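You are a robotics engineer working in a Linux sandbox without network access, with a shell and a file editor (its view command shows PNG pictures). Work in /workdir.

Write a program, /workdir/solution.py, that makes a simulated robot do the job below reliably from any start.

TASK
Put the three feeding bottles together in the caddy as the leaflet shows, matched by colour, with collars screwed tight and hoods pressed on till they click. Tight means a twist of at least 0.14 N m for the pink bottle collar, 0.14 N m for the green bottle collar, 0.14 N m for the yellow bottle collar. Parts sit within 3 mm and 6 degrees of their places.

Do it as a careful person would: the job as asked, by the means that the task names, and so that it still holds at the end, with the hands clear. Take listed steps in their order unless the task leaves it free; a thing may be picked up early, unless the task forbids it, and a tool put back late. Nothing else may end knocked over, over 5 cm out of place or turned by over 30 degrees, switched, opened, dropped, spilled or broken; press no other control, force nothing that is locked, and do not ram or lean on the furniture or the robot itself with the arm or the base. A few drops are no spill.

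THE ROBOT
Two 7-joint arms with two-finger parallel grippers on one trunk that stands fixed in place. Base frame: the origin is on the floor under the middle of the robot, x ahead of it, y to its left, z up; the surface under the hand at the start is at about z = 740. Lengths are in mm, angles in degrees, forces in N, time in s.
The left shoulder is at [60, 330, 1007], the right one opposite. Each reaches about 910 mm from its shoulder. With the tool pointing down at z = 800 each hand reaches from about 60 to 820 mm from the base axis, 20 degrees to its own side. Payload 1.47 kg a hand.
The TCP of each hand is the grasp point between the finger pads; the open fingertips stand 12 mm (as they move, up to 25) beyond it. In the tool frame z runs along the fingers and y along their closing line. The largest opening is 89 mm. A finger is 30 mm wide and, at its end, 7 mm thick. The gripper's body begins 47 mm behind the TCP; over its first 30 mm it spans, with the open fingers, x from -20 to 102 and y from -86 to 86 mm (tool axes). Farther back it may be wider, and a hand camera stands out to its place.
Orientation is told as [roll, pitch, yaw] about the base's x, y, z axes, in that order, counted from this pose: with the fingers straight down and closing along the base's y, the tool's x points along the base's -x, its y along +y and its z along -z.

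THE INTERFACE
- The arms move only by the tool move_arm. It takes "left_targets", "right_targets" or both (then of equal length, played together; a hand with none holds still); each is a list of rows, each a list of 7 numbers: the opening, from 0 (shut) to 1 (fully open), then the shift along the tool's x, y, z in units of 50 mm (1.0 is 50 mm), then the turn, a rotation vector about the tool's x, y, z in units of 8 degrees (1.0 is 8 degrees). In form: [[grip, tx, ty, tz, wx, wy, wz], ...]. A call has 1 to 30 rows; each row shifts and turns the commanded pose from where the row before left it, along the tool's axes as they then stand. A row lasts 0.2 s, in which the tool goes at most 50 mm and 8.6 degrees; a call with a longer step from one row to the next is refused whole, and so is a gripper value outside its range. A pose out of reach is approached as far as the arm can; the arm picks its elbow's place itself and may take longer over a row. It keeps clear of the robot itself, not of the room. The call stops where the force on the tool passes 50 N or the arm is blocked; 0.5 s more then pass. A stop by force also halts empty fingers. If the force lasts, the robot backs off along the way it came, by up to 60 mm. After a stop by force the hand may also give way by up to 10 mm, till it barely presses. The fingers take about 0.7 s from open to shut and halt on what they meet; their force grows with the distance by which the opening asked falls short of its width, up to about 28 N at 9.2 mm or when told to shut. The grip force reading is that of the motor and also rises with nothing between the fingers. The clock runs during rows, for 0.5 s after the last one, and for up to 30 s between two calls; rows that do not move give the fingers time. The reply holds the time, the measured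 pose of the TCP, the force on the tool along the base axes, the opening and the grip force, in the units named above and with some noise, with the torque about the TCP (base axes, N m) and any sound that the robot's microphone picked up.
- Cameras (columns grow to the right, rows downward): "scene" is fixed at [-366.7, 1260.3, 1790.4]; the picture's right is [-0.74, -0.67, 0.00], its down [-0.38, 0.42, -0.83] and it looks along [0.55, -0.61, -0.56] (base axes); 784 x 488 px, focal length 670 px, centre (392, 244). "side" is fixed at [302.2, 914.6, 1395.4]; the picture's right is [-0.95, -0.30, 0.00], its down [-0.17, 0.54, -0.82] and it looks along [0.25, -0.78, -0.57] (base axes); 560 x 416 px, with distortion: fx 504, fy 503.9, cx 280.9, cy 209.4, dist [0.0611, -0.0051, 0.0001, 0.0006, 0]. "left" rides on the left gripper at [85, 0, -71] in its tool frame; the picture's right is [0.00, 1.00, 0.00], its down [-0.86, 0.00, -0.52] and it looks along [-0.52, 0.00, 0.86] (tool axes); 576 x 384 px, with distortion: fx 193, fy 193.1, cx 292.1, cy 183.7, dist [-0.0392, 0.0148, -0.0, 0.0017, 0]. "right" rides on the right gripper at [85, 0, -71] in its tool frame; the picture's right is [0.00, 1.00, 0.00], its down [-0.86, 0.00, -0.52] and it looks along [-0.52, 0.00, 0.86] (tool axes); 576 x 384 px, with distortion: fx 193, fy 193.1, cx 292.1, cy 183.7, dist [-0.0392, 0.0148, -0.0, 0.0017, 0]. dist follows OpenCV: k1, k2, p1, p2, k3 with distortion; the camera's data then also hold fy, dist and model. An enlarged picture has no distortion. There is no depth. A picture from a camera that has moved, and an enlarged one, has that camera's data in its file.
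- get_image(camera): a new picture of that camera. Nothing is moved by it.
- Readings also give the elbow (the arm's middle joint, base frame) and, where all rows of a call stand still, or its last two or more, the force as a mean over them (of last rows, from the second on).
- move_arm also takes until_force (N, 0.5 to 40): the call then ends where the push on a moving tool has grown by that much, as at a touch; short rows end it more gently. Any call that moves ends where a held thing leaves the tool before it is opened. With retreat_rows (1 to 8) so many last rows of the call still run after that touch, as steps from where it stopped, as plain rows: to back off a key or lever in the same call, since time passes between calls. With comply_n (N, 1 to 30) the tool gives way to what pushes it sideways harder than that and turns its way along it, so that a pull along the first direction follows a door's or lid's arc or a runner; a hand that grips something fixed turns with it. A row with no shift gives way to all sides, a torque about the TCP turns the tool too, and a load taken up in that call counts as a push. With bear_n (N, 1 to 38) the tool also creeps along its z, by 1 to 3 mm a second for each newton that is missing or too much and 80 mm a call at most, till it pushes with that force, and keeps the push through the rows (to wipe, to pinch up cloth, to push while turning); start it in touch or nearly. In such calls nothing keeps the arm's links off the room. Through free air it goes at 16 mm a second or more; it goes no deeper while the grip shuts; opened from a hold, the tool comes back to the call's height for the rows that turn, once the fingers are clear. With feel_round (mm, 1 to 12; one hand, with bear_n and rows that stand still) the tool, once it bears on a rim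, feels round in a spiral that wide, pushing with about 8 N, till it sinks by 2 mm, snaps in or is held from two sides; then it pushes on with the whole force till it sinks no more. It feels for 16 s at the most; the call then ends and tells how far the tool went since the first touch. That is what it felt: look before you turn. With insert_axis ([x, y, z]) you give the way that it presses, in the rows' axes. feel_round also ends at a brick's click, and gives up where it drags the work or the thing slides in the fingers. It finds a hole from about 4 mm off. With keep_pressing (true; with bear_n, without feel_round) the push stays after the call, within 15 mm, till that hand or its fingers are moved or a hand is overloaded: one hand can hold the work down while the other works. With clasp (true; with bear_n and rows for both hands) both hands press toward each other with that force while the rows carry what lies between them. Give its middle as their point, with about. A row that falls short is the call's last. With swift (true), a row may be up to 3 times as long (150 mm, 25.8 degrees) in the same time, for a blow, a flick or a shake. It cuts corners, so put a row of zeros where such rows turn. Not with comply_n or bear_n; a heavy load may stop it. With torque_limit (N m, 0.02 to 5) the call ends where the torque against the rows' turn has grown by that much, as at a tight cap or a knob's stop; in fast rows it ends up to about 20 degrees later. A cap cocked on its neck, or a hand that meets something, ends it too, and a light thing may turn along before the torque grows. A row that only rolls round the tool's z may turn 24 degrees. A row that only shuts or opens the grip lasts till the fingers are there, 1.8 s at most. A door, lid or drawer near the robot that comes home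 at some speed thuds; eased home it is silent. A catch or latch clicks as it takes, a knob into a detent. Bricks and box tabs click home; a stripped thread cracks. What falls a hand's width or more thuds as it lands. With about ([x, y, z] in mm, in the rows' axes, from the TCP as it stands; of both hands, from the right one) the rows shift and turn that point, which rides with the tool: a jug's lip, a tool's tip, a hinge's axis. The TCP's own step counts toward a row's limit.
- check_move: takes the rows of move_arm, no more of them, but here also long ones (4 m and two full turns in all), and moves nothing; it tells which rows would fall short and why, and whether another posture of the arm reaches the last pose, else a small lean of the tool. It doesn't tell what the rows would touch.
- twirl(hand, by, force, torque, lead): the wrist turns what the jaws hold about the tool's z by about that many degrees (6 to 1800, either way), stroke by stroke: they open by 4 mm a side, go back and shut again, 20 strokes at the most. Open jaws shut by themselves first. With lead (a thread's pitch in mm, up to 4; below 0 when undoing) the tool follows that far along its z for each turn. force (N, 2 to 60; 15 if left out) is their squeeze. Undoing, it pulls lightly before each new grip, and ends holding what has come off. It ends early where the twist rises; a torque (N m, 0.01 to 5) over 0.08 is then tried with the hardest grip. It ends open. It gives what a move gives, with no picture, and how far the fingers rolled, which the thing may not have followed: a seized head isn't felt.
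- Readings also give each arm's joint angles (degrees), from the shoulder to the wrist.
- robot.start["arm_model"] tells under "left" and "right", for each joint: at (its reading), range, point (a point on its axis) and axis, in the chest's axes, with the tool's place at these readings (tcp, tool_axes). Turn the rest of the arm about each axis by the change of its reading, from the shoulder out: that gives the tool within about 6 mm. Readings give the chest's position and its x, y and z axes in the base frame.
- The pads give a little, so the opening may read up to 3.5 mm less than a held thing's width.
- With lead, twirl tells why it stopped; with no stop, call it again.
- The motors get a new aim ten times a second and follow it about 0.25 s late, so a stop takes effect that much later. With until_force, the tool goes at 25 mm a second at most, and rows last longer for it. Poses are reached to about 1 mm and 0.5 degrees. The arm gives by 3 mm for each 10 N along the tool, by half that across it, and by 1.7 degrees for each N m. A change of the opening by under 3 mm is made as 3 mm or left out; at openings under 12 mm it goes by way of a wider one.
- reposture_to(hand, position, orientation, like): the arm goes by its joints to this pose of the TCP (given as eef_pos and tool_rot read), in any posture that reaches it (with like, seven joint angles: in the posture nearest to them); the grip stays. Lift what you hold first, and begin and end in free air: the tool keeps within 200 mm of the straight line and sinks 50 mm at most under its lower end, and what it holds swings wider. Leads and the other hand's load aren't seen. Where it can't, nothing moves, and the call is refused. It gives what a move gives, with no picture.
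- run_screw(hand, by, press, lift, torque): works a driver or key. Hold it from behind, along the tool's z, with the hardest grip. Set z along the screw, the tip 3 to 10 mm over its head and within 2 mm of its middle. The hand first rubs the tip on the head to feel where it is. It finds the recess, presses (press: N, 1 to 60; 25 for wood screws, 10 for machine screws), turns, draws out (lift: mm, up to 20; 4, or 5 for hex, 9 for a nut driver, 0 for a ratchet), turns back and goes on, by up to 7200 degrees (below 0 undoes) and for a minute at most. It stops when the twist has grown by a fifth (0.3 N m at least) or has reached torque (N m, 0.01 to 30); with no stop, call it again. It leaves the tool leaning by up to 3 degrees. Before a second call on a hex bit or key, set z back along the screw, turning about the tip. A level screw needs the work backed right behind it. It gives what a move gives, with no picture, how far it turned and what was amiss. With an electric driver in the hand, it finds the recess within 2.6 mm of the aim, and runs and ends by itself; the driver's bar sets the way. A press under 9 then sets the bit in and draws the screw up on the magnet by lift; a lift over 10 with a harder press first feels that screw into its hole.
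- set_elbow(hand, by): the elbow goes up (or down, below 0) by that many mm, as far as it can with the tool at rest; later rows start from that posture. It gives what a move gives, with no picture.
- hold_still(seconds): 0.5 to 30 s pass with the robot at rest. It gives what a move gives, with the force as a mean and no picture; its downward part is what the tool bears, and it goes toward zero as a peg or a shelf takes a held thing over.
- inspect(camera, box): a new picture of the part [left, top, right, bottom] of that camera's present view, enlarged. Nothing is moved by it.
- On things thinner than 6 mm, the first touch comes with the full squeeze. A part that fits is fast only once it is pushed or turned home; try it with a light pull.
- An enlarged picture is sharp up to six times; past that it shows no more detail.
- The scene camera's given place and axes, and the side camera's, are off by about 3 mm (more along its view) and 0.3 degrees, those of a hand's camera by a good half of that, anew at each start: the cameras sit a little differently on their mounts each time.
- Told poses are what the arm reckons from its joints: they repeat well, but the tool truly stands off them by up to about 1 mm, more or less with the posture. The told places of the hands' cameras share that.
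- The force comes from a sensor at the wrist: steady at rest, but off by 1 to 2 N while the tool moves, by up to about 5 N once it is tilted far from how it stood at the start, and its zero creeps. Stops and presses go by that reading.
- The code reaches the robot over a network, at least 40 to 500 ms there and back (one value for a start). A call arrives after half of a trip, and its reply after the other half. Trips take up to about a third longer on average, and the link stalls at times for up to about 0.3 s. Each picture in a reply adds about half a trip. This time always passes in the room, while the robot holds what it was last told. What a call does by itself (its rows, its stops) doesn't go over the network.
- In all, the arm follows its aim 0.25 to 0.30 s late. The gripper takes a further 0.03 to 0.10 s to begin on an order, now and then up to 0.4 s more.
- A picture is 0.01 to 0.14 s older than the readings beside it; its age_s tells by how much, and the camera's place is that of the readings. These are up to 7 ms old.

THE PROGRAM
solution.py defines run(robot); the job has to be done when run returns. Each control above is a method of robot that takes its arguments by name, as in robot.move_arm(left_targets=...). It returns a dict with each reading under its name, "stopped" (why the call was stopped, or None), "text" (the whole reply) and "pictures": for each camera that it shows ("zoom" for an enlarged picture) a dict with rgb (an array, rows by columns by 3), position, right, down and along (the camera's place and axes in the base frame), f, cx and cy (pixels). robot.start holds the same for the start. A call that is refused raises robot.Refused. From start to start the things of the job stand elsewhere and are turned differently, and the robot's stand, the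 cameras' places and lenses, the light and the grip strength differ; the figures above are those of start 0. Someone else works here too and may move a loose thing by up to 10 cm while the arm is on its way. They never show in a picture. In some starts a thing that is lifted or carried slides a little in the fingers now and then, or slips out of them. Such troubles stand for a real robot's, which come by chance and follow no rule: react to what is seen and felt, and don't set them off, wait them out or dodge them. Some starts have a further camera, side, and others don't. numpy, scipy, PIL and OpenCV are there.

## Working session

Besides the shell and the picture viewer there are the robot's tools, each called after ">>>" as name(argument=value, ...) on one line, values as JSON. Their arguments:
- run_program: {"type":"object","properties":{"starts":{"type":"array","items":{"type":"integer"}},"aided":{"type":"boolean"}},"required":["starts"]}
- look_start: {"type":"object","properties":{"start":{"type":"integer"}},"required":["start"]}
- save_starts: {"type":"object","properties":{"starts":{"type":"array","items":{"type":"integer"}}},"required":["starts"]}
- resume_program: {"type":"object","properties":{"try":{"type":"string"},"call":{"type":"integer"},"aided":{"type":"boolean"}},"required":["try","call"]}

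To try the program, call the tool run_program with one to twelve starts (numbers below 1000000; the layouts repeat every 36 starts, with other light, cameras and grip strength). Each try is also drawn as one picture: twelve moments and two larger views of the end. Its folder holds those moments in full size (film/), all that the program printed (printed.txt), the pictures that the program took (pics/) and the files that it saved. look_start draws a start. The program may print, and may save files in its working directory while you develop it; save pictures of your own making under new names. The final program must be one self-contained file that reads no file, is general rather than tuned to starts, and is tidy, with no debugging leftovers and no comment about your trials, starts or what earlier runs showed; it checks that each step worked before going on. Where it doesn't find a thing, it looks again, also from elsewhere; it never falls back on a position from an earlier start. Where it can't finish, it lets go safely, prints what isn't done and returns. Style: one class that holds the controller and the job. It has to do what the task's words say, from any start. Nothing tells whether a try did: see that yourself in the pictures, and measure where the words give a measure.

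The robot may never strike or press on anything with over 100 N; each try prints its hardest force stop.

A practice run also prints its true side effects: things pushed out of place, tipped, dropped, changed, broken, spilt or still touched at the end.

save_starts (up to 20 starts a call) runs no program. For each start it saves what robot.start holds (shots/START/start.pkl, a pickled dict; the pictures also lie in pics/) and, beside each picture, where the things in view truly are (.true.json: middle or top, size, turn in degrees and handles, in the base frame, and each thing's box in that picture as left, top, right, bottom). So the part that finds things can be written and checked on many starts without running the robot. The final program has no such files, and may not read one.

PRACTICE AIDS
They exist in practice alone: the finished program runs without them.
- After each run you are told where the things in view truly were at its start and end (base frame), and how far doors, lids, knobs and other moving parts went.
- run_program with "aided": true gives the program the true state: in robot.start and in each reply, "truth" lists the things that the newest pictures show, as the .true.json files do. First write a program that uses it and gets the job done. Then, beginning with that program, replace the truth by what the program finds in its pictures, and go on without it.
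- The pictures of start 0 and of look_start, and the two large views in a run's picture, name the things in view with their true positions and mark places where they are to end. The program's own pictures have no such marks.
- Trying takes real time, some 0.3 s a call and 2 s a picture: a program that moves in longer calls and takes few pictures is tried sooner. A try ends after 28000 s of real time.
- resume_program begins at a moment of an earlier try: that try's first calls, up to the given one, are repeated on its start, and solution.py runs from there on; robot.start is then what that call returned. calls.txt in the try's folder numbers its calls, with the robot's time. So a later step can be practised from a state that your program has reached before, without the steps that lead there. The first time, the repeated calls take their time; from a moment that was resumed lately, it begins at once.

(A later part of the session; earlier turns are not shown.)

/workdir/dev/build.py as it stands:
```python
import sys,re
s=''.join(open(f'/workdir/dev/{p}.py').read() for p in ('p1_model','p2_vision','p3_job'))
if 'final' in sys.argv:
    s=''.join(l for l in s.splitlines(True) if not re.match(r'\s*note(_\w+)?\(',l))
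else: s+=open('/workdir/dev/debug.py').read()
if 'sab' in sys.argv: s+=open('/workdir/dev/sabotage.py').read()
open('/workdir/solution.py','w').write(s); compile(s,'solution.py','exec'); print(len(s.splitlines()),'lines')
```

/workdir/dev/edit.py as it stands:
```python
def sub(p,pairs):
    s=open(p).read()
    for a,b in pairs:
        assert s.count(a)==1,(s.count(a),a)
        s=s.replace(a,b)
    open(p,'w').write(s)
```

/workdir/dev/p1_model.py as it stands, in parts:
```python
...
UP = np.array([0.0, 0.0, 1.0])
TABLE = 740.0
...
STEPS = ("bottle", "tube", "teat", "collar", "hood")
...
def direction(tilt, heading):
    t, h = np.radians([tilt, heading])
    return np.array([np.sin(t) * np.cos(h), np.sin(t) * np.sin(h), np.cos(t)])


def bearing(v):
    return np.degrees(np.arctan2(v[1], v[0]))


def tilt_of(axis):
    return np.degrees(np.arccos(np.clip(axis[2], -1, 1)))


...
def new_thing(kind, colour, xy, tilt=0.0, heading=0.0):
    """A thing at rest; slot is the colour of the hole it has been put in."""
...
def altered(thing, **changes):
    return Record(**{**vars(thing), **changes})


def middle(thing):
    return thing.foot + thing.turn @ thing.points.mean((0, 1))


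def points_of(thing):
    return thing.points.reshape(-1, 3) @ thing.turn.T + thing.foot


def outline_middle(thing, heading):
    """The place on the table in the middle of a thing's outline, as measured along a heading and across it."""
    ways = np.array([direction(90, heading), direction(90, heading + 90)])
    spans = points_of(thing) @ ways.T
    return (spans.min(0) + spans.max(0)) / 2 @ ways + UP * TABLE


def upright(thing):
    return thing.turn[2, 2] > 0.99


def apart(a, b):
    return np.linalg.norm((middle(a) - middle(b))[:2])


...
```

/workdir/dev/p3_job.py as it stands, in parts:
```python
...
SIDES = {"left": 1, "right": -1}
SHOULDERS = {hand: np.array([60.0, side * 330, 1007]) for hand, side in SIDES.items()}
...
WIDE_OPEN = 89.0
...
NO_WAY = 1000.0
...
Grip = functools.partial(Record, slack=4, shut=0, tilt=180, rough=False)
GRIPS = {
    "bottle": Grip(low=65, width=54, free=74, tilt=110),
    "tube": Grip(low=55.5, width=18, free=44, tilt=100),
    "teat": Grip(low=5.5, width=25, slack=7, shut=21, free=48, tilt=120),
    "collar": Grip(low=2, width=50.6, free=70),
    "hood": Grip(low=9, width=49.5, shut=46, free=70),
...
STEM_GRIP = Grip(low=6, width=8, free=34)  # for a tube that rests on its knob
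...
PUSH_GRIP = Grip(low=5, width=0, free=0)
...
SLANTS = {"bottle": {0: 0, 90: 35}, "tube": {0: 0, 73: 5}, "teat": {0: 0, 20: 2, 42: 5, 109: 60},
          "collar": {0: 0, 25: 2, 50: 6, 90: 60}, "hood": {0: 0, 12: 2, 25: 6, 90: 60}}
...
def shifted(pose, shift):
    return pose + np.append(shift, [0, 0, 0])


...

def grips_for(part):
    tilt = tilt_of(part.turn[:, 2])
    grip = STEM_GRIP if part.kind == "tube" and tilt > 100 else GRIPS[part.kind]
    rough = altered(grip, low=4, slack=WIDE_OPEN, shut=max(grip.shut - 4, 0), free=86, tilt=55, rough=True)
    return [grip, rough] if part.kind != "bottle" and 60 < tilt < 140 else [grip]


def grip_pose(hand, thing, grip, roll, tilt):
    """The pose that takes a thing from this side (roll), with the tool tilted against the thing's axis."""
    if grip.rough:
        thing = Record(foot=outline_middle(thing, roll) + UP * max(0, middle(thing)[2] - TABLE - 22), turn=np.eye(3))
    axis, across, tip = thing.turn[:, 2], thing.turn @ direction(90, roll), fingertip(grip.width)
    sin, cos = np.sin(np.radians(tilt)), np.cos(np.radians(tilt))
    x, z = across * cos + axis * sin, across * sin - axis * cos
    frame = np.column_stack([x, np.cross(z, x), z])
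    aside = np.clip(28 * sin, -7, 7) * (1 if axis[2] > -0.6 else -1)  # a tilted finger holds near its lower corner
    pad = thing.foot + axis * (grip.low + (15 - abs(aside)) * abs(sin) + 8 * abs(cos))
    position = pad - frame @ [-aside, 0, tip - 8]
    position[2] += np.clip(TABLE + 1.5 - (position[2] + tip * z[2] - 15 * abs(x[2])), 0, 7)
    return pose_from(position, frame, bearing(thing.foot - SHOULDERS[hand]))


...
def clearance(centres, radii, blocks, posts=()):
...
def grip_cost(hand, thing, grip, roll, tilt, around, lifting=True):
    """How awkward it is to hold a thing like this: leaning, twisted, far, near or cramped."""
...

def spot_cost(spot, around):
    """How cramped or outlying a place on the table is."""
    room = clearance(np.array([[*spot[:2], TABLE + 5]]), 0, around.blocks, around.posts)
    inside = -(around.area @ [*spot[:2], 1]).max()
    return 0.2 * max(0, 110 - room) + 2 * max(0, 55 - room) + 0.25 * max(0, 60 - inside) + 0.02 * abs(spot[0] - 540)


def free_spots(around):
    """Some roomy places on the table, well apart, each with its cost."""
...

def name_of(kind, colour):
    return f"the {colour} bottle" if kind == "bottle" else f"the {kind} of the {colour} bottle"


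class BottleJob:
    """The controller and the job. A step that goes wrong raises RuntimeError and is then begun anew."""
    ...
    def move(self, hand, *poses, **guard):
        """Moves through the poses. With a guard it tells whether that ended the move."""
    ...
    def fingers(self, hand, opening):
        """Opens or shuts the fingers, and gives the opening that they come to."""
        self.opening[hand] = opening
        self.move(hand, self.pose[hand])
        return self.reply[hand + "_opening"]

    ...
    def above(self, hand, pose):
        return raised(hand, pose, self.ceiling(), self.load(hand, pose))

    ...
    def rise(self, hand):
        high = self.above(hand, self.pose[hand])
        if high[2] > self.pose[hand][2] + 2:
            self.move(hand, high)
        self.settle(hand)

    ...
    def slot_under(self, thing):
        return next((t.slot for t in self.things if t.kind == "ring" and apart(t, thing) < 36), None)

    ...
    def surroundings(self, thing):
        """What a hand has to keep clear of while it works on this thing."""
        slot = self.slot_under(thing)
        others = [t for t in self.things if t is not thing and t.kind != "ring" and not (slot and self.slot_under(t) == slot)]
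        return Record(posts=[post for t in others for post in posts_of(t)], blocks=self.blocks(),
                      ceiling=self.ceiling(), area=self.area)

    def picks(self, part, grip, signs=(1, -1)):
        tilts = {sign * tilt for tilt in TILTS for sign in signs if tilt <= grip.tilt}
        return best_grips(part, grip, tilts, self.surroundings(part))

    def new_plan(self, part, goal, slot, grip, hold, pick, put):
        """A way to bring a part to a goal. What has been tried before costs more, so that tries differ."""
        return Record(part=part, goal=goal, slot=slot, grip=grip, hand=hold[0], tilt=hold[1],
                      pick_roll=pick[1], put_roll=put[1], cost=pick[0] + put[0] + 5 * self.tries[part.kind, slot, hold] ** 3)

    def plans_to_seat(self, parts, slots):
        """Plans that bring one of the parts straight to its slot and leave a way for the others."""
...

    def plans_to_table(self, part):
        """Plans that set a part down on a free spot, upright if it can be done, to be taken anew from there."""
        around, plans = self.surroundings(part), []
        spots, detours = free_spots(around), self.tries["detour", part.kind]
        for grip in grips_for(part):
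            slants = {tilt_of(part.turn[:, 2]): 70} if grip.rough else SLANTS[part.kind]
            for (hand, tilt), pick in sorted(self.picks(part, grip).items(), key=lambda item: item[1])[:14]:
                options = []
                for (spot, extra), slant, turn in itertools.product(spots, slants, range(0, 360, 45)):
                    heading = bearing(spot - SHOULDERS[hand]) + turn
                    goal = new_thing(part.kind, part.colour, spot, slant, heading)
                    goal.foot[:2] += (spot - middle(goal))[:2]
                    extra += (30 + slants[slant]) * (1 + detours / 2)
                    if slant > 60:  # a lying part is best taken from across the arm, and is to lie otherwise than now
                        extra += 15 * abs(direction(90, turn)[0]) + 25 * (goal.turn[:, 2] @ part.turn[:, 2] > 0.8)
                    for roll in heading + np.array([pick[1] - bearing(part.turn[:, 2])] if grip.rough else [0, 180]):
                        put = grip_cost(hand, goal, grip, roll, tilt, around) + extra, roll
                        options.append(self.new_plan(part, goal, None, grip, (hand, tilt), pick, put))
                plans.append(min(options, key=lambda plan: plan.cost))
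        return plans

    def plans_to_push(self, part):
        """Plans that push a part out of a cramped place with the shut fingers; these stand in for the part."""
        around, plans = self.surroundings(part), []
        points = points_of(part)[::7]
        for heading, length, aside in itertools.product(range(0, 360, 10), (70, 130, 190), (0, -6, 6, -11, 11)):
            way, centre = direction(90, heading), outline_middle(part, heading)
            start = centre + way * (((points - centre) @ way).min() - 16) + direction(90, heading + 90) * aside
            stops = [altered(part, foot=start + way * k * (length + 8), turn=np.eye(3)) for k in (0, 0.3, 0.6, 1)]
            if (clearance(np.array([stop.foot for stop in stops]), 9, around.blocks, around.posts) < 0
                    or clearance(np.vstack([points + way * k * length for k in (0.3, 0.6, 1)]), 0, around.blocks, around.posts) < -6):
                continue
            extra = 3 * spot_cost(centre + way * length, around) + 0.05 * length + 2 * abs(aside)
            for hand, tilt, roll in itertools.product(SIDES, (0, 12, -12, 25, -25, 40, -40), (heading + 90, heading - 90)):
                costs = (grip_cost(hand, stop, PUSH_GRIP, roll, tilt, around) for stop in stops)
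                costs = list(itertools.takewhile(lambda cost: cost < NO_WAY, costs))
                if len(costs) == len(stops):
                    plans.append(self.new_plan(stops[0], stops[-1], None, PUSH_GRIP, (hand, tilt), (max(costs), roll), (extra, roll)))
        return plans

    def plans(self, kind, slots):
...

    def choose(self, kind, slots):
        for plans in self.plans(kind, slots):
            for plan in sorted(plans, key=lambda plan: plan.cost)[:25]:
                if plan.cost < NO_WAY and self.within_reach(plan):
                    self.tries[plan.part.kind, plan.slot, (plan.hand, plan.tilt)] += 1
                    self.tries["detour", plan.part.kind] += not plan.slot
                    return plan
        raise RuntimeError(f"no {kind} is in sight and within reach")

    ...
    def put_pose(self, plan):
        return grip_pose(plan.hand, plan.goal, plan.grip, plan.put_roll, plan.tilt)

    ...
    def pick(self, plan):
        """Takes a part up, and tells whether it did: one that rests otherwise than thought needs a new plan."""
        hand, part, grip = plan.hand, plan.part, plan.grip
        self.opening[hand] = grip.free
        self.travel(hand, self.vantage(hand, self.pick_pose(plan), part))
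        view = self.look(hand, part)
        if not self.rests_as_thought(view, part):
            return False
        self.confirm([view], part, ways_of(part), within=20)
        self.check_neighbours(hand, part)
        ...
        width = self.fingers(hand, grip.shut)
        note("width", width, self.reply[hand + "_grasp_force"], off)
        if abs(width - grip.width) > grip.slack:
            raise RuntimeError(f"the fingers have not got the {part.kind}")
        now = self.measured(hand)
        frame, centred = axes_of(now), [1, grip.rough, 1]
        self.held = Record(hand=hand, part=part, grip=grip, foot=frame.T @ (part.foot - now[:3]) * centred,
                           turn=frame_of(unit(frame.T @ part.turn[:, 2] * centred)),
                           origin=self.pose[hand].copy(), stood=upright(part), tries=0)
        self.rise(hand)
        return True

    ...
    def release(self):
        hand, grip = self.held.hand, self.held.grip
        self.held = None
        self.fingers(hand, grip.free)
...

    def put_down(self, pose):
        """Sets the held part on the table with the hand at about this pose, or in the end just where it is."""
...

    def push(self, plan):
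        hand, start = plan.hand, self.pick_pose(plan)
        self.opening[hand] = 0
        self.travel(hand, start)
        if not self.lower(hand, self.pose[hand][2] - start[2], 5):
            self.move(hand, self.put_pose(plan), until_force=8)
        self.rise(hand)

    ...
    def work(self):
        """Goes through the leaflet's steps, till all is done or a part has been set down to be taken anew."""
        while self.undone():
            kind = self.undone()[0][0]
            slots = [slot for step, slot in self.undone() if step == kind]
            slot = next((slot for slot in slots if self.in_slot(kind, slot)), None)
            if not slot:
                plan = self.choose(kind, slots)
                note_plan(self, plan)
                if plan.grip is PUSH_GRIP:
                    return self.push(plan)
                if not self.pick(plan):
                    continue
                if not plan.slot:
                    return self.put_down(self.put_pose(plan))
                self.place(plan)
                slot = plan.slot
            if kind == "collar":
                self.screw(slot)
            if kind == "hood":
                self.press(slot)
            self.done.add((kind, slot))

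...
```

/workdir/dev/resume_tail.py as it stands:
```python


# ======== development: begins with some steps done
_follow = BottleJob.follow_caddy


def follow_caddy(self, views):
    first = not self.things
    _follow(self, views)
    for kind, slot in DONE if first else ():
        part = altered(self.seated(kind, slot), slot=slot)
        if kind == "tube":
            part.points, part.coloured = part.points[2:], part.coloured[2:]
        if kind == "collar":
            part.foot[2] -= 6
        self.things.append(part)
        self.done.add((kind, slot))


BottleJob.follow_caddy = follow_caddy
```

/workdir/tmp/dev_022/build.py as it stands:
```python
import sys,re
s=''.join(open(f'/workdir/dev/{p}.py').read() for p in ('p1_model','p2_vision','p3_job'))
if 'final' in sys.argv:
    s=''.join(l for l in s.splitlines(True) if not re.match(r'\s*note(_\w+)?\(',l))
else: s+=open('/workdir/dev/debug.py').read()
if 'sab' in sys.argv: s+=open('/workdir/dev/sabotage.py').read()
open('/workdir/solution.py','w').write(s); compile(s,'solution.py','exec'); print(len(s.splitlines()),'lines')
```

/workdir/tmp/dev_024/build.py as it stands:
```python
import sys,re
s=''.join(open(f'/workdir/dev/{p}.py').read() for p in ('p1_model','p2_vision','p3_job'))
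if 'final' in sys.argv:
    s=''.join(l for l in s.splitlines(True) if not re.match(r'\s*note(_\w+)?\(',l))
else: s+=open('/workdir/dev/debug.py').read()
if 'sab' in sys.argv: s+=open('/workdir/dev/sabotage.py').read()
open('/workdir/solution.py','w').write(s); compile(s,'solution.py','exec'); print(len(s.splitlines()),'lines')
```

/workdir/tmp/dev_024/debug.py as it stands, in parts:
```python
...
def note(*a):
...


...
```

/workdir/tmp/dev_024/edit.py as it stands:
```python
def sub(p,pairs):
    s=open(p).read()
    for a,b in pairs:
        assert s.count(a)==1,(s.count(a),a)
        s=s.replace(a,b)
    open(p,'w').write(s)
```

```bash
cd /workdir && cut -c1-210 runs/026_start171/log.txt | grep -v "survey" | head -50; cat dev/looks.py | head -30
```

```text
#11 mount left [-2.1, 0.5, 1.6]
#12 reposture left [-27.7, -43.5, -7.2, 146.1, 14.2, 52.6, -40.3]
#13    now [4.1, -51.9, -30.8, 146.2, -16.2, 52.8, -15.7] [380.5, 499.5, 1070.5, 30.2, 0.1, 0.0]
#22 mount right [-1.9, 2.3, 1.6]
#23 reposture right [-30.1, -43.3, -5.5, 146.0, 16.0, 52.9, -42.1]
#24    now [4.0, -51.8, -30.9, 145.9, -16.4, 53.0, -16.0] [379.8, -501.5, 1070.8, 30.1, -0.3, 0.2]
#24 rack 0.51 [796.0, -222.0, 0.0] 0
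#24 leaf 0.64 [948.0, -10.0, 0.0] 2
#24 rings 0.27 [684.0, -12.0, 0.0] 270.00
#24 SURVEY t 375.80 8 of 8
#24       teat yellow [622.0, -115.0, 758.0] tilt 109 to 66 ([(0.74, 0), (0.79, 109)], 0.79, 107)
#25 PLAN teat yellow -> green right 15 7.50 [719.3, -402.1, 740.0] 0 [14.9, -1.6, -6.2] [13.4, 6.8, 27.0] t 375.80
#27   pick teat yellow [721.2, -401.0, 740.0] d 2.20 0.95 975
#31   pick teat yellow [722.5, -401.3, 740.0] d 1.27 0.91 915
#33 width 21.60 8.10 [0.6, 1.1, -1.2]
#36   held teat d [0.0, 0.0, 0.8] tilt 0.51 0.76 0.84 768 o 22.80
#36   place tube blue [682.4, -11.5, 817.0] d 1.69 0.94 772
#42   held teat d [0.0, 0.0, -0.1] tilt 0.51 0.76 0.83 777 o 22.80
#43 touch [-0.2, -0.1, 11.1] [-0.6, -0.2, 0.0]
#46   place teat yellow [682.8, -9.8, 869.5] d 1.74 0.95 903
#47 PLAN teat yellow -> ([573.0, 106.0, 758.0], 109) rightROUGH 55 221.71 [621.8, -114.8, 758.5] 109 [55.0, -0.0, -0.0] [22.9, 50.0, 65.4] t 420.90
#49   rests teat 109 66 0.88 [(0.76, 0, 0), (0.88, 109, 63)] (None, None)
#49   pick teat yellow [620.0, -114.8, 758.5] d 0.97 0.88 997
#53   pick teat yellow [619.6, -115.0, 758.5] d 0.42 0.87 2047
#55 width 20.80 13.80 [-1.3, -0.6, 1.2]
#58    >> ['heard: thud, thud', 'stopped in row 4 (right hand): the held thing left the tool; the commanded pose is now the measured one']
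#58 LOST teat foot [572.2, 105.9, 931.5] from [611.4, -101.7, 770.8] t 444.90
#58 PRINT Setback: a part has slipped out of the fingers
#59    >> ['heard: thud, thud, thud, thud']
#60    >> ['heard: thud']
#61 reposture right [-157.6, 62.8, 138.7, 144.6, -35.8, 60.7, -0.4]
#62    now [4.2, -52.1, -31.1, 146.5, -16.4, 52.5, -16.0] [380.5, -499.9, 1068.3, 30.3, -0.1, 0.2]
#81 reposture right [-21.0, -44.4, -12.7, 146.5, 8.8, 51.7, -36.1]
#82    now [4.2, -52.0, -31.3, 146.2, -16.2, 52.9, -16.0] [379.9, -500.5, 1069.2, 30.2, 0.2, 0.1]
#82 rack 0.52 [796.0, -224.0, 0.0] 0
#82 leaf 0.60 [948.0, -10.0, 0.0] 2
#82 SURVEY t 489.10 6 of 7
#82 PRINT Setback: no teat is in sight and within reach
#93 reposture left [-50.2, -43.5, 9.3, 144.8, 31.0, 58.7, -54.0]
#94    now [4.3, -52.0, -31.3, 145.8, -16.0, 53.6, -16.3] [378.5, 500.8, 1069.8, 29.8, -0.5, -0.2]
#103 rack 0.49 [798.0, -222.0, 0.0] 0
#103 leaf 0.67 [948.0, -6.0, 0.0] 2
#103 SURVEY t 542.70 6 of 7
#103 PRINT Setback: no teat is in sight and within reach
#123 reposture right [-56.4, -43.8, 13.8, 144.1, 35.0, 60.5, -57.1]
#124    now [4.2, -51.4, -31.0, 145.6, -16.2, 53.0, -15.7] [381.5, -501.8, 1070.8, 29.9, -0.2, -0.1]
#124 rack 0.58 [796.0, -222.0, 0.0] 0
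#124 leaf 0.53 [948.0, -12.0, 0.0] 2
#124 SURVEY t 600.10 6 of 7
#124 PRINT Setback: no teat is in sight and within reach
# looks.py RUN call... : montage of looks with the modelled outline
import sys,pickle,numpy as np,cv2
sys.path.insert(0,'/workdir'); sys.path.insert(0,'/workdir/dev')
import solution as S
from common import *
def load_looks(run): return pickle.load(open(f'/workdir/runs/{run}/looks.pkl','rb'))
def view_of(L):
    p=dict(L['pic']); p['rgb']=cv2.imdecode(p['png'],1); h=p['hand']
    return p['rgb'],S.new_view(p,L['white'][h],L['mount'][h])
def outline(im,v,t,col=(255,255,255)):
    m=S.paint(np.zeros(im.shape[:2],np.uint8),v,t,0)
    c,_=cv2.findContours(m,cv2.RETR_LIST,cv2.CHAIN_APPROX_NONE); o=im.copy(); cv2.drawContours(o,c,-1,col,1)
    return cv2.addWeighted(im,.4,o,.6,0)
if __name__=='__main__':
    ims=[];run=None
    for a in sys.argv[1:]:
        if not a.isdigit(): run=a; LL=load_looks(a); continue
        Ls=[l for l in LL if l['call']==int(a)]
        im,v=view_of(Ls[0])
        for L in Ls: im=outline(im,v,L['thing'])
        cv2.putText(im,f"{run} #{a} {Ls[0]['tag']}",(3,14),0,.45,(255,255,0)); ims.append(im)
    n=2 if len(ims)<=4 else 3
    M=vcat([hcat(ims[k:k+n]) for k in range(0,len(ims),n)])
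    if n==3: M=cv2.resize(M,None,fx=.75,fy=.75,interpolation=cv2.INTER_AREA)
    save('/workdir/tmp/m.png',M)
```

```bash
cd /workdir && python - <<'EOF'
import sys; sys.path.insert(0,'dev')
from edit import sub
s=open('dev/p3_job.py').read()
a=s.index("    def plans_to_table(self, part):"); b=s.index("    def choose(self, kind, slots):")
s=s[:a]+'''    def plans_to_table(self, part):
        """Plans that set a part down on a free spot, upright if it can be done, to be taken anew from there."""
        around, slants, plans = self.surroundings(part), SLANTS[part.kind], []
        grip = STEM_GRIP if part.kind == "tube" and tilt_of(part.turn[:, 2]) > 100 else GRIPS[part.kind]
        spots = free_spots(around)
        for (hand, tilt), pick in cheapest(self.picks(part, grip), 18):
            options = []
            for (spot, extra), slant, turn in itertools.product(spots, slants, range(0, 360, 45)):
                heading = bearing(spot - SHOULDERS[hand]) + turn
                goal = new_thing(part.kind, part.colour, spot, slant, heading)
                goal.foot[:2] += (spot - middle(goal))[:2]
                extra += (30 + slants[slant]) * (1 + self.tries["detour", part.kind] / 2)
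                if slant > 60:  # a lying part is best taken from across the arm, and is to lie otherwise than now
                    extra += 15 * abs(direction(90, turn)[0]) + 25 * (goal.turn[:, 2] @ part.turn[:, 2] > 0.8)
                for roll in (heading, heading + 180):
                    put = grip_cost(hand, goal, grip, roll, tilt, around) + extra, roll
                    options.append(self.new_plan(part, goal, None, grip, (hand, tilt), pick, put))
            plans.append(min(options, key=lambda plan: plan.cost))
        return plans

    def plans_to_drag(self, part):
        """Plans that draw a lying part out of a cramped place, in a grip too poor to carry it."""
        if part.kind == "bottle" or not 60 < tilt_of(part.turn[:, 2]) < 140 or points_of(part)[:, 2].min() > TABLE + 5:
            return []
        around, plans = self.surroundings(part), []
        grip = Grip(low=4, width=GRIPS[part.kind].width, slack=WIDE_OPEN, shut=max(GRIPS[part.kind].shut - 4, 0),
                    free=86, tilt=55, rough=True)
        for (hold, pick), (shift, extra) in itertools.product(cheapest(self.picks(part, grip), 10),
                                                              cheapest(free_shifts(part, around), 20)):
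            extra += 100 * (1 + self.tries["detour", part.kind] / 2)
            put = sliding_cost(hold[0], part, grip, pick[1], hold[1], around, shift) + extra, pick[1]
            plans.append(self.new_plan(part, altered(part, foot=part.foot + shift), None, grip, hold, (0, pick[1]), put))
        return plans

    def plans_to_push(self, part):
        """Plans that push a part out of a cramped place with the shut fingers; these stand in for the part."""
        around, plans = self.surroundings(part), []
        for (shift, extra), aside in itertools.product(free_shifts(part, around).items(), (0, -6, 6, -11, 11)):
            heading = bearing(shift)
            way, centre = direction(90, heading), outline_middle(part, heading)
            foot = centre + way * (((points_of(part) - centre) @ way).min() - 14) + direction(90, heading + 90) * aside
            start, goal = (altered(part, foot=place, turn=np.eye(3)) for place in (foot, foot + shift))
            for hold, roll in itertools.product(itertools.product(SIDES, (0, 12, -12, 25, -25, 40, -40)),
                                                (heading + 90, heading - 90)):
                pick = sliding_cost(hold[0], start, PUSH_GRIP, roll, hold[1], around, shift), roll
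                plans.append(self.new_plan(start, goal, None, PUSH_GRIP, hold, pick, (extra + 2 * abs(aside), roll)))
        return plans

    def plans(self, kind, slots):
        """Lists of plans, the most direct first; the last ones clear the way to a part or to a slot."""
        loose = [t for t in self.things if not t.slot]
        parts = [t for t in loose if t.kind == kind]
        if parts:
            detours = [self.plans_to_table(t) + self.plans_to_drag(t) for t in parts if not upright(t)]
            yield self.plans_to_seat(parts, slots) + sum(detours, [])
            yield from map(self.plans_to_table, filter(upright, parts))
            for thing in loose:
                if thing.kind != kind and (self.slot_under(thing) or min(apart(thing, t) for t in parts) < 110):
                    yield self.plans_to_table(thing)
            yield from map(self.plans_to_push, parts)

'''+s[b:]
a=s.index("def grips_for(part):"); b=s.index("def grip_pose(")
s=s[:a]+s[b:]
open('dev/p3_job.py','w').write(s)
sub('dev/p3_job.py',[
('''def spot_cost(spot, around):''','''def sliding_cost(hand, thing, grip, roll, tilt, around, shift):
    """The worst cost of a hold along a straight way over the table."""
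    worst = 0.0
    for k in (0, 0.15, 0.4, 0.7, 1):
        if worst < NO_WAY:
            there = altered(thing, foot=thing.foot + k * np.array(shift))
            worst = max(worst, grip_cost(hand, there, grip, roll, tilt, around))
    return worst


def cheapest(costs, count):
    return sorted(costs.items(), key=lambda item: item[1])[:count]


def spot_cost(spot, around):'''),
('''def name_of(kind, colour):''','''def free_shifts(part, around):
    """The straight ways along which a part can slide over the table, each with its cost."""
    points, shifts = points_of(part)[::7], {}
    for heading, length in itertools.product(range(0, 360, 10), (70, 130, 190)):
        shift = direction(90, heading) * length
        swept = np.vstack([points + shift * k for k in (0.15, 0.4, 0.7, 1)])
        if clearance(swept, 0, around.blocks, around.posts) > -5:
            shifts[tuple(shift)] = 3 * spot_cost(middle(part) + shift, around) + 0.05 * length
    return shifts


def name_of(kind, colour):'''),
('''        """Takes a part up, and tells whether it did: one that rests otherwise than thought needs a new plan."""''',
 '''        """Grips a part, and tells whether it did: one that rests otherwise than thought needs a new plan."""'''),
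('''                           origin=self.pose[hand].copy(), stood=upright(part), tries=0)
        self.rise(hand)
''','''                           origin=self.pose[hand].copy(), stood=upright(part), tries=0)
'''),
('''    def push(self, plan):''','''    def drag(self, plan):
        self.move(plan.hand, shifted(self.put_pose(plan), UP * 2), until_force=8)
        self.release()

    def push(self, plan):'''),
('''                if not plan.slot:
                    return self.put_down(self.put_pose(plan))
''','''                if plan.grip.rough:
                    return self.drag(plan)
                if not plan.slot:
                    return self.put_down(self.put_pose(plan))
'''),
])
open('dev/sabotage.py','w').write('''

# ======== development: drops parts on purpose, on their way
_place = BottleJob.place


def place(self, plan):
    if not hasattr(self, "rng"):
        self.rng = np.random.default_rng(int(abs(sum(self.robot.start["pictures"]["scene"]["position"])) * 1000))
        self.sab = {kind: self.rng.integers(0, 3) for kind in STEPS if self.rng.random() < SHARE.get(kind, 0.4)}
        note("SABOTAGE", self.sab)
    kind, hand = plan.part.kind, plan.hand
    if self.sab.get(kind, -1) != sum(k == kind for k, _ in self.done):
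        return _place(self, plan)
    del self.sab[kind]
    self.rise(hand)
    route = self.route(hand, self.above(hand, self.put_pose(plan)))
    pose = route[self.rng.integers(len(route) // 2, len(route))].copy()
    pose[3:5] += direction(90, self.rng.uniform(0, 360))[:2] * self.rng.uniform(0, 6)
    self.move(hand, pose)
    note("DROP", kind, plan.part.foot, int(tilt_of(plan.part.turn[:, 2])), "t", self.reply["time"])
    self.held = None
    self.fingers(hand, 80)
    raise RuntimeError("dropped on purpose")


BottleJob.place = place
SHARE = {"teat": 0.7, "tube": 0.6, "bottle": 0.3, "hood": 0.3}
PATIENCE = 9
''')
EOF
python dev/build.py; python dev/replan.py 025_start171 248 teat; python dev/replan.py 024_start136 136 tube;  (timeout 500 python dev/cover2.py wall 1 12 14 19 20 26 30 39 > tmp/cv1.txt 2>&1 &) ; timeout 500 python dev/cover2.py wall 63 67 69 75 87 88 89 91 > tmp/cv2.txt 2>&1; sleep 30; cat tmp/cv1.txt tmp/cv2.txt | cut -c1-170
```

```text
1612 lines
   yellow [ 622. -115.  758.] 109 66
teat None right 40 push 87 [ 612. -194.  740.] 0 0 [607. -64. 774.  40.  -0.   0.] [ 607. -194.  774.   40.   -0.   -0.]
teat None left 40 push 91 [ 612. -194.  740.] 0 0 [607. -64. 774.  40.  -0.   0.] [ 607. -194.  774.   40.   -0.   -0.]
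teat None right 40 push 92 [ 612. -254.  740.] 0 0 [607. -64. 774.  40.  -0.   0.] [ 607. -254.  774.   40.   -0.    0.]
4 s
   blue [744. 278. 740.] 0 0
   blue [528.  34. 744.] 73 -7
tube green left 8  7 [658.  87. 817.] 0 0 [746. 278. 823.   8.  -1.  -4.] [660.  86. 900.   7.  -3. -22.]
tube green left 15  8 [658.  87. 817.] 0 0 [747. 278. 824.  15.  -1.  -4.] [661.  86. 901.  14.  -6. -22.]
tube green left 22  11 [658.  87. 817.] 0 0 [744. 278. 825.  22.  -2.  -4.] [658.  87. 902.  20.  -8. -22.]
tube None right 0 rough 149 [459.  22. 744.] 73 -7 [561.  32. 769.  -0.   0. 165.] [492.  20. 769.  -0.   0. 165.]
3 s
1 L17 teat [497. -69.] t109 h-48 gap 1: TABLE(teat r55R/222>109) TABLE(teat r-120/161>109) TABLE(teat r90/101>42) 
12 L22 tube [441. 138.] t73 h-85 gap 0: TABLE(tube l-8R/123>73) 
14 L5 hood [623. 299.] t90 h-134 gap -0: TABLE(hood l-8R/124>90) TABLE(hood l64/82>11) 
19 L21 teat [463.  -3.] t109 h23 gap 3: TABLE(teat l55R/231>109) TABLE(teat l-110/148>109) TABLE(teat l100/114>42) 
20 L32 tube [556. -52.] t128 h52 gap 1: PUSH(r-12/153) TABLE(tube r120/90>73) 
26 L31 teat [660.  65.] t109 h180 gap 2: PUSH(l0/308) TABLE(teat l-120/166>109) TABLE(teat l90/101>42) 
30 L3 tube [541.  35.] t73 h86 gap 3: TABLE(tube l55R/218>73) 
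63 L16 teat [479. 110.] t109 h-79 gap 5: TABLE(teat r55R/209>109) TABLE(teat l90/138>42) 
67 L28 teat [604. 175.] t109 h82 gap 2: TABLE(hood l0/41>0) PUSH(l40/221) TABLE(teat r-8R/197>108) TABLE(teat r120/157>42) 
69 L1 teat [513. 175.] t109 h71 gap -0: TABLE(teat r0R/312>108) TABLE(teat l100/84>42) 
75 L23 tube [569. -90.] t73 h-120 gap 2: TABLE(tube l-8R/213>73) 
87 L22 teat [529.  -7.] t109 h-7 gap 4: TABLE(teat l0R/313>109) TABLE(teat l90/82>42) 
88 L18 tube [508. -42.] t73 h-90 gap 1: TABLE(tube r-8R/134>73) 
89 L30 teat [536.   5.] t109 h-33 gap 1: TABLE(teat l42R/263>109) TABLE(teat r-110/150>109) TABLE(teat r90/106>42) 
91 L26 tube [535.  24.] t73 h39 gap 3: TABLE(tube l0R/206>73) 
wall 0 of 8
```

```bash
cd /workdir && python - <<'EOF'
import sys; sys.path.insert(0,'dev')
from edit import sub
sub('dev/p3_job.py',[
('''                    free=86, tilt=55, rough=True)
''','''                    free=86, tilt=55, rough=True)
        room = min(clearance(points_of(part), 0, around.blocks, around.posts), 80)
'''),
('''extra += 100 * (1 + self.tries["detour", part.kind] / 2)''','''extra += (100 + 2 * room) * (1 + self.tries["detour", part.kind] / 2)'''),
])
EOF
python dev/build.py && cat dev/resume_tail.py >> solution.py && echo 'DONE = [(k, c) for k in STEPS[:2] for c in COLOURS] + [("teat", "yellow")]
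BottleJob.undone = lambda self: [(kind, slot) for kind in STEPS[:3] for slot in COLOURS if (kind, slot) not in self.done]
PATIENCE = 7' >> solution.py
```

```text
1613 lines
```

>>> resume_program(try="025_start171", call=182, aided=false)

```text
start 171: the program ran to its end; ended at 1252 s after 393 calls; force stops 0; side effects: none; picture: runs/027_start171/film.png
truly, at the start (base frame, mm): bottle caddy middle [684.0, -11.0, 755.0], turned -91.0 degrees; pink feeding bottle middle [599.0, 438.0, 800.0], turned -13.0 degrees; vent tube middle [801.0, -67.0, 773.0], turned 30.0 degrees; teat middle [559.0, -461.0, 761.0], turned 175.0 degrees; green feeding bottle middle [775.0, 110.0, 800.0], turned 13.0 degrees; vent tube middle [893.0, -190.0, 773.0], turned 107.0 degrees; teat middle [554.0, -175.0, 761.0], turned -103.0 degrees; yellow feeding bottle middle [839.0, 199.0, 800.0], turned -96.0 degrees; vent tube middle [630.0, -262.0, 773.0], turned 23.0 degrees; teat middle [721.0, -401.0, 761.0], turned -68.0 degrees; pink bottle collar middle [528.0, -278.0, 750.0], turned -141.0 degrees; pink bottle hood middle [683.0, 283.0, 765.0], turned -116.0 degrees; green bottle collar middle [519.0, -392.0, 750.0], turned -70.0 degrees; green bottle hood middle [666.0, 170.0, 765.0], turned -100.0 degrees; yellow bottle collar middle [517.0, -73.0, 750.0], turned -9.0 degrees; yellow bottle hood middle [527.0, 277.0, 765.0], turned -54.0 degrees
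truly, at the end (base frame, mm): bottle caddy middle [684.0, -11.0, 755.0], turned -90.0 degrees; pink feeding bottle middle [685.0, 84.0, 806.0], turned -45.0 degrees; vent tube middle [684.0, -11.0, 850.0], turned 38.0 degrees; teat middle [683.0, -105.0, 890.0], turned -148.0 degrees; green feeding bottle middle [684.0, -11.0, 806.0], turned 32.0 degrees; vent tube middle [686.0, 85.0, 850.0], turned 135.0 degrees; teat middle [685.0, -11.0, 890.0], turned -129.0 degrees; yellow feeding bottle middle [684.0, -105.0, 806.0], turned -77.0 degrees; vent tube middle [684.0, -105.0, 850.0], turned 37.0 degrees; teat middle [776.0, -109.0, 751.0], turned -63.0 degrees; pink bottle collar middle [528.0, -278.0, 750.0], turned -141.0 degrees; pink bottle hood middle [683.0, 283.0, 765.0], turned -116.0 degrees; green bottle collar middle [519.0, -392.0, 750.0], turned -70.0 degrees; green bottle hood middle [666.0, 170.0, 765.0], turned -100.0 degrees; yellow bottle collar middle [517.0, -73.0, 750.0], turned -9.0 degrees; yellow bottle hood middle [527.0, 277.0, 765.0], turned -54.0 degrees
Setback: a part has slipped out of the fingers
Setback: a part has slipped out of the fingers
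Setback: no teat is in sight and within reach
Setback: no teat is in sight and within reach
Setback: no teat is in sight and within reach
Setback: no teat is in sight and within reach
Setback: no teat is in sight and within reach
Setback: no teat is in sight and within reach
Setback: no teat is in sight and within reach
Setback: no teat is in sight and within reach
Not done: the teat of the pink bottle
```

```bash
cd /workdir && cut -c1-190 runs/027_start171/log.txt | grep -v -E "survey|reposture|  now|rack|leaf|rings|mount" | sed -n '11,60p'
```

```text
#56       teat yellow [621.0, -115.0, 758.0] tilt 109 to 64 ([(0.71, 0), (0.76, 109)], 0.78, 106)
#56       teat yellow [756.0, -105.0, 758.0] tilt 109 to -11 ([(0.63, 0), (0.81, 109)], 0.85, 110)
#57 PLAN teat yellow -> ([621.0, -245.0, 758.0], 109) rightROUGH 55 216.39 [621.1, -115.2, 758.5] 109 [55.0, -0.0, -0.0] [55.0, -0.0, -0.0] t 440.40
#59   rests teat 109 64 0.89 [(0.76, 0, 0), (0.89, 109, 63)] (None, None)
#59   pick teat yellow [619.3, -116.0, 758.5] d 1.63 0.89 999
#63   pick teat yellow [619.3, -116.0, 758.5] d 0.11 0.87 2057
#65 width 22.30 26.30 [-1.3, 1.3, -0.5]
#90 SURVEY t 514.40 8 of 8
#90       teat yellow [622.0, -142.0, 758.0] tilt 109 to 64 ([(0.71, 0), (0.8, 109)], 0.81, 103)
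#90       teat yellow [757.0, -106.0, 758.0] tilt 109 to -13 ([(0.61, 0), (0.84, 109)], 0.86, 112)
#91 PLAN teat yellow -> ([622.0, -272.0, 758.0], 109) rightROUGH 55 283.77 [622.1, -141.9, 758.5] 109 [55.0, -0.0, 0.0] [55.0, -0.0, -0.0] t 514.40
#93   rests teat 109 64 0.89 [(0.72, 0, 0), (0.89, 109, 62)] (None, None)
#93   pick teat yellow [621.0, -142.5, 758.5] d 1.04 0.89 1028
#97   pick teat yellow [620.7, -142.5, 758.5] d 0.30 0.89 2061
#99 width 20.80 14.30 [-1.3, 0.2, 0.2]
#123 SURVEY t 589.00 8 of 8
#123       teat yellow [625.0, -160.0, 758.0] tilt 109 to 69 ([(0.72, 0), (0.83, 109)], 0.83, 103)
#123       teat yellow [756.0, -105.0, 758.0] tilt 109 to -10 ([(0.63, 0), (0.8, 109)], 0.85, 111)
#124 PLAN teat yellow -> ([625.0, -350.0, 758.0], 109) rightROUGH 50 288.26 [624.8, -159.8, 758.5] 109 [43.3, 25.0, 30.0] [43.3, 25.0, 30.0] t 589.00
#126   rests teat 109 69 0.93 [(0.76, 0, 0), (0.93, 109, 71)] (None, None)
#126   pick teat yellow [626.7, -160.9, 758.5] d 1.53 0.93 1029
#130   pick teat yellow [626.6, -161.0, 758.5] d 0.14 0.93 2068
#131 width 25.20 20.20 [0.3, -0.5, 0.3]
#155 SURVEY t 668.20 8 of 8
#155       teat yellow [757.0, -106.0, 758.0] tilt 109 to -13 ([(0.65, 0), (0.85, 109)], 0.87, 112)
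#155       teat yellow [623.0, -347.0, 758.0] tilt 109 to 69 ([(0.66, 0), (0.82, 109)], 0.82, 106)
#156 PLAN teat yellow -> ([636.0, -330.0, 753.0], 42) right 90 115.45 [622.6, -346.9, 758.5] 109 [-6.7, -17.8, 69.5] [48.0, 0.0, 0.0] t 668.20
#158   rests teat 109 69 0.91 [(0.67, 0, 0), (0.9, 109, 70)] (None, None)
#158   pick teat yellow [625.0, -346.0, 758.5] d 2.32 0.91 969
#162   pick teat yellow [625.2, -345.9, 758.5] d 0.21 0.91 2038
#163 width 22.10 9.40 [0.5, 0.3, 0.8]
#192 SURVEY t 763.60 8 of 8
#192       teat yellow [757.0, -106.0, 758.0] tilt 109 to -12 ([(0.61, 0), (0.82, 109)], 0.85, 110)
#193 PLAN teat yellow -> green right 8 7.67 [632.0, -332.3, 740.0] 0 [8.0, -0.0, -0.2] [7.1, 3.6, 27.0] t 763.60
#195   pick teat yellow [633.0, -331.9, 740.0] d 1.11 0.95 985
#199   pick teat yellow [633.9, -332.4, 740.0] d 1.08 0.92 945
#200    >> ['stopped in row 1 (right hand): the held thing left the tool; the commanded pose is now the measured one']
#200 PRINT Setback: a part has slipped out of the fingers
#223 SURVEY t 832.40 8 of 8
#223       teat yellow [756.0, -105.0, 758.0] tilt 109 to -13 ([(0.63, 0), (0.81, 109)], 0.85, 113)
#224 PLAN teat yellow -> green right 22 11.00 [631.3, -333.0, 740.0] 0 [22.0, -0.1, -0.3] [19.6, 10.0, 27.0] t 832.40
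#226   pick teat yellow [633.4, -332.7, 740.0] d 2.07 0.95 975
#230   pick teat yellow [633.8, -333.1, 740.0] d 0.63 0.90 861
#231 width 22.30 5.10 [0.7, 0.3, 0.7]
#234   held teat d [0.0, 0.0, 3.0] tilt 0.20 0.77 0.83 706 o 22.30
#234   place tube blue [684.7, -11.3, 817.0] d 0.97 0.96 1117
#238   held teat d [0.0, 0.0, 2.0] tilt 0.20 0.79 0.81 731 o 22.30
#239 touch [-0.0, 0.3, 10.9] [-0.8, 0.4, -0.6]
#242   place teat yellow [684.9, -11.5, 869.5] d 0.26 0.96 902
#242 PRINT Setback: no teat is in sight and within reach
```

```bash
cd /workdir && cut -c1-190 runs/027_start171/log.txt | grep -v -E "survey|reposture|  now|rack|leaf|rings|mount" | sed -n '3,10p'; for r in runs/02[45]_*; do echo -n "$(basename $r): "; awk '/PLAN/{k=$3} /width/{if(k=="teat") printf "%s/%s ",$3,$4}' $r/log.txt; echo; done; cat tmp/mv.py; python tmp/mv.py 027_start171 33 36; python tmp/mv.py 027_start171 65 67;  python tmp/mv.py 027_start171 99 101; python tmp/mv.py 027_start171 131 133
```

```text
#25 PLAN teat yellow -> green right 15 7.50 [719.0, -402.4, 740.0] 0 [14.9, -1.6, -6.3] [13.4, 6.8, 27.0] t 373.60
#27   pick teat yellow [720.9, -401.7, 740.0] d 2.00 0.95 976
#31   pick teat yellow [722.2, -402.1, 740.0] d 1.38 0.91 918
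#32 width 22.30 6.20 [0.4, -0.3, 0.1]
#34    >> ['stopped in row 11 (right hand): the held thing left the tool; the commanded pose is now the measured one']
#34 LOST teat foot [684.2, -12.9, 938.9] from [724.1, -402.1, 773.7] t 405.60
#34 PRINT Setback: a part has slipped out of the fingers
#56 SURVEY t 440.40 8 of 8
024_start127: 23.50/7.40 23.20/6.60 23.50/7.40 
024_start128: 23.00/5.30 23.70/7.10 23.00/6.60 
024_start131: 23.30/8.40 23.30/8.30 22.30/7.20 
024_start133: 22.00/9.90 22.30/10.00 22.90/7.90 
024_start134: 22.90/6.20 23.70/5.80 23.70/6.60 
024_start136: 22.40/5.60 23.50/6.70 
024_start138: 23.30/6.90 23.30/4.70 23.30/4.70 
024_start140: 23.70/7.60 22.80/7.10 23.70/8.50 
024_start141: 23.80/7.10 23.80/8.40 23.80/7.50 
024_start142: 22.40/5.20 22.80/5.70 22.80/5.40 
025_start144: 22.80/6.90 22.80/6.60 22.80/6.70 
025_start145: 
025_start146: 23.70/6.90 23.70/7.00 23.70/6.70 
025_start147: 23.10/6.80 23.10/7.10 22.90/4.90 
025_start148: 23.00/7.40 22.60/6.80 22.60/6.50 
025_start155: 23.10/5.90 23.10/5.40 23.40/6.30 
025_start162: 22.90/7.40 22.90/7.10 22.30/6.90 
025_start166: 23.10/6.50 23.70/7.30 23.10/8.30 
025_start171: 23.20/5.80 22.30/7.20 22.30/5.60 
025_start172: 22.80/5.10 23.30/5.10 23.50/6.40 
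025_start175: 22.80/8.30 22.80/4.70 23.10/7.30 
025_start179: 23.10/8.90 23.10/9.00 23.10/7.40 
import pickle,sys,numpy as np
run=sys.argv[1]; M=pickle.load(open(f'/workdir/runs/{run}/moves.pkl','rb'))
for a,b in zip(sys.argv[2::2],sys.argv[3::2]):
    for c,k,r in M:
        if int(a)<=c<=int(b):
            h='left' if 'left_targets' in k else 'right'; rows=k[h+'_targets']
            print(c,h[0],len(rows),'ask',round(rows[0][0]*89,1),'t',r['time'],'o',r[h+'_opening'],'g',r[h+'_grasp_force'],r[h+'_eef_pos'],r[h+'_force'],(r['stopped'] or '')[:40])
    print()
33 r 5 ask 21.0 t 402.7 o 22.3 g 6.4 [723.4, -403.2, 973.7] [-0.4, -0.2, -0.3] 
34 r 11 ask 21.0 t 405.6 o 22.1 g 5.3 [685.7, -12.1, 973.4] [-0.2, -0.3, 0.4] stopped in row 11 (right hand): the held
35 r 1 ask 70.0 t 407.1 o 70.3 g 0.0 [685.7, -12.1, 973.5] [-0.5, -0.1, 0.1] 
36 r 2 ask 70.0 t 408.4 o 70.3 g 0.0 [685.6, -12.4, 1034.2] [-0.3, -0.2, -0.1] 

65 r 1 ask 17.0 t 474.3 o 22.3 g 26.3 [611.4, -102.4, 771.8] [-0.2, -0.1, 0.7] 
66 r 17 ask 17.0 t 476.8 o 22.1 g 15.9 [610.0, -132.5, 771.8] [-1.9, -1.5, 0.0] stopped in row 6 (right hand): the force
67 r 1 ask 86.0 t 478.2 o 86.0 g 0.0 [610.7, -131.9, 771.6] [-0.7, -0.3, -1.6] 

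99 r 1 ask 17.0 t 547.8 o 20.8 g 14.3 [613.1, -129.6, 773.2] [-0.8, -1.0, 2.6] 
100 r 17 ask 17.0 t 550.0 o 19.9 g 12.9 [612.9, -151.5, 773.4] [-1.8, -2.2, 1.0] stopped in row 5 (right hand): the force
101 r 1 ask 86.0 t 551.5 o 86.4 g 0.1 [612.4, -150.9, 771.5] [-1.1, -0.6, -1.3] 

131 r 1 ask 17.0 t 621.7 o 25.2 g 20.2 [623.1, -154.6, 771.4] [-0.8, -0.8, 0.6] 
132 r 24 ask 17.0 t 630.2 o 24.8 g 26.1 [622.6, -343.8, 773.3] [-0.6, -0.6, -0.1] 
133 r 1 ask 86.0 t 631.9 o 86.4 g 0.1 [622.6, -343.8, 773.2] [-0.7, -0.5, 0.1] 
```

```bash
cd /workdir && python dev/build.py sab && rm -rf tmp/dev_024 && cp -r dev tmp/dev_028; cat dev/brief.py
```

```text
1642 lines
# brief.py RUNPREFIX : what happened in each try
import sys,glob,re
for d in sorted(glob.glob(f'/workdir/runs/{sys.argv[1]}*')):
    print('==',d.split('/')[-1]); last=None
    try: L=open(d+'/log.txt').read().splitlines()
    except OSError: print(open(d+'/printed.txt').read()[-1500:]); continue
    for l in L:
        l=re.sub(r', ',',',l).replace('.0,',',').replace('.0]',']')
        if 'PLAN' in l and ('-> (' in l or not re.search(r'\] 0 \[',l)): print(re.sub(r' \[[^\]]*\] \[[^\]]*\] t.*','',l)[:120])
        elif re.search(r'PRINT|LOST|DROP|Traceback|Error|cpu',l) and 'on purpose' not in l and 'slipped out' not in l: print(l.replace('PRINT ','')[:150])
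        elif re.match(r'#\d+       \w+ \w+ \[',l):
            k=re.sub(r' \(\[.*\)','',re.sub(r'^#\d+ +','',l))
            if last!=k.split('[')[0]+k.split('tilt')[1][:4]: print('   ',l.split()[0],k[:110])
            last=k.split('[')[0]+k.split('tilt')[1][:4]
```

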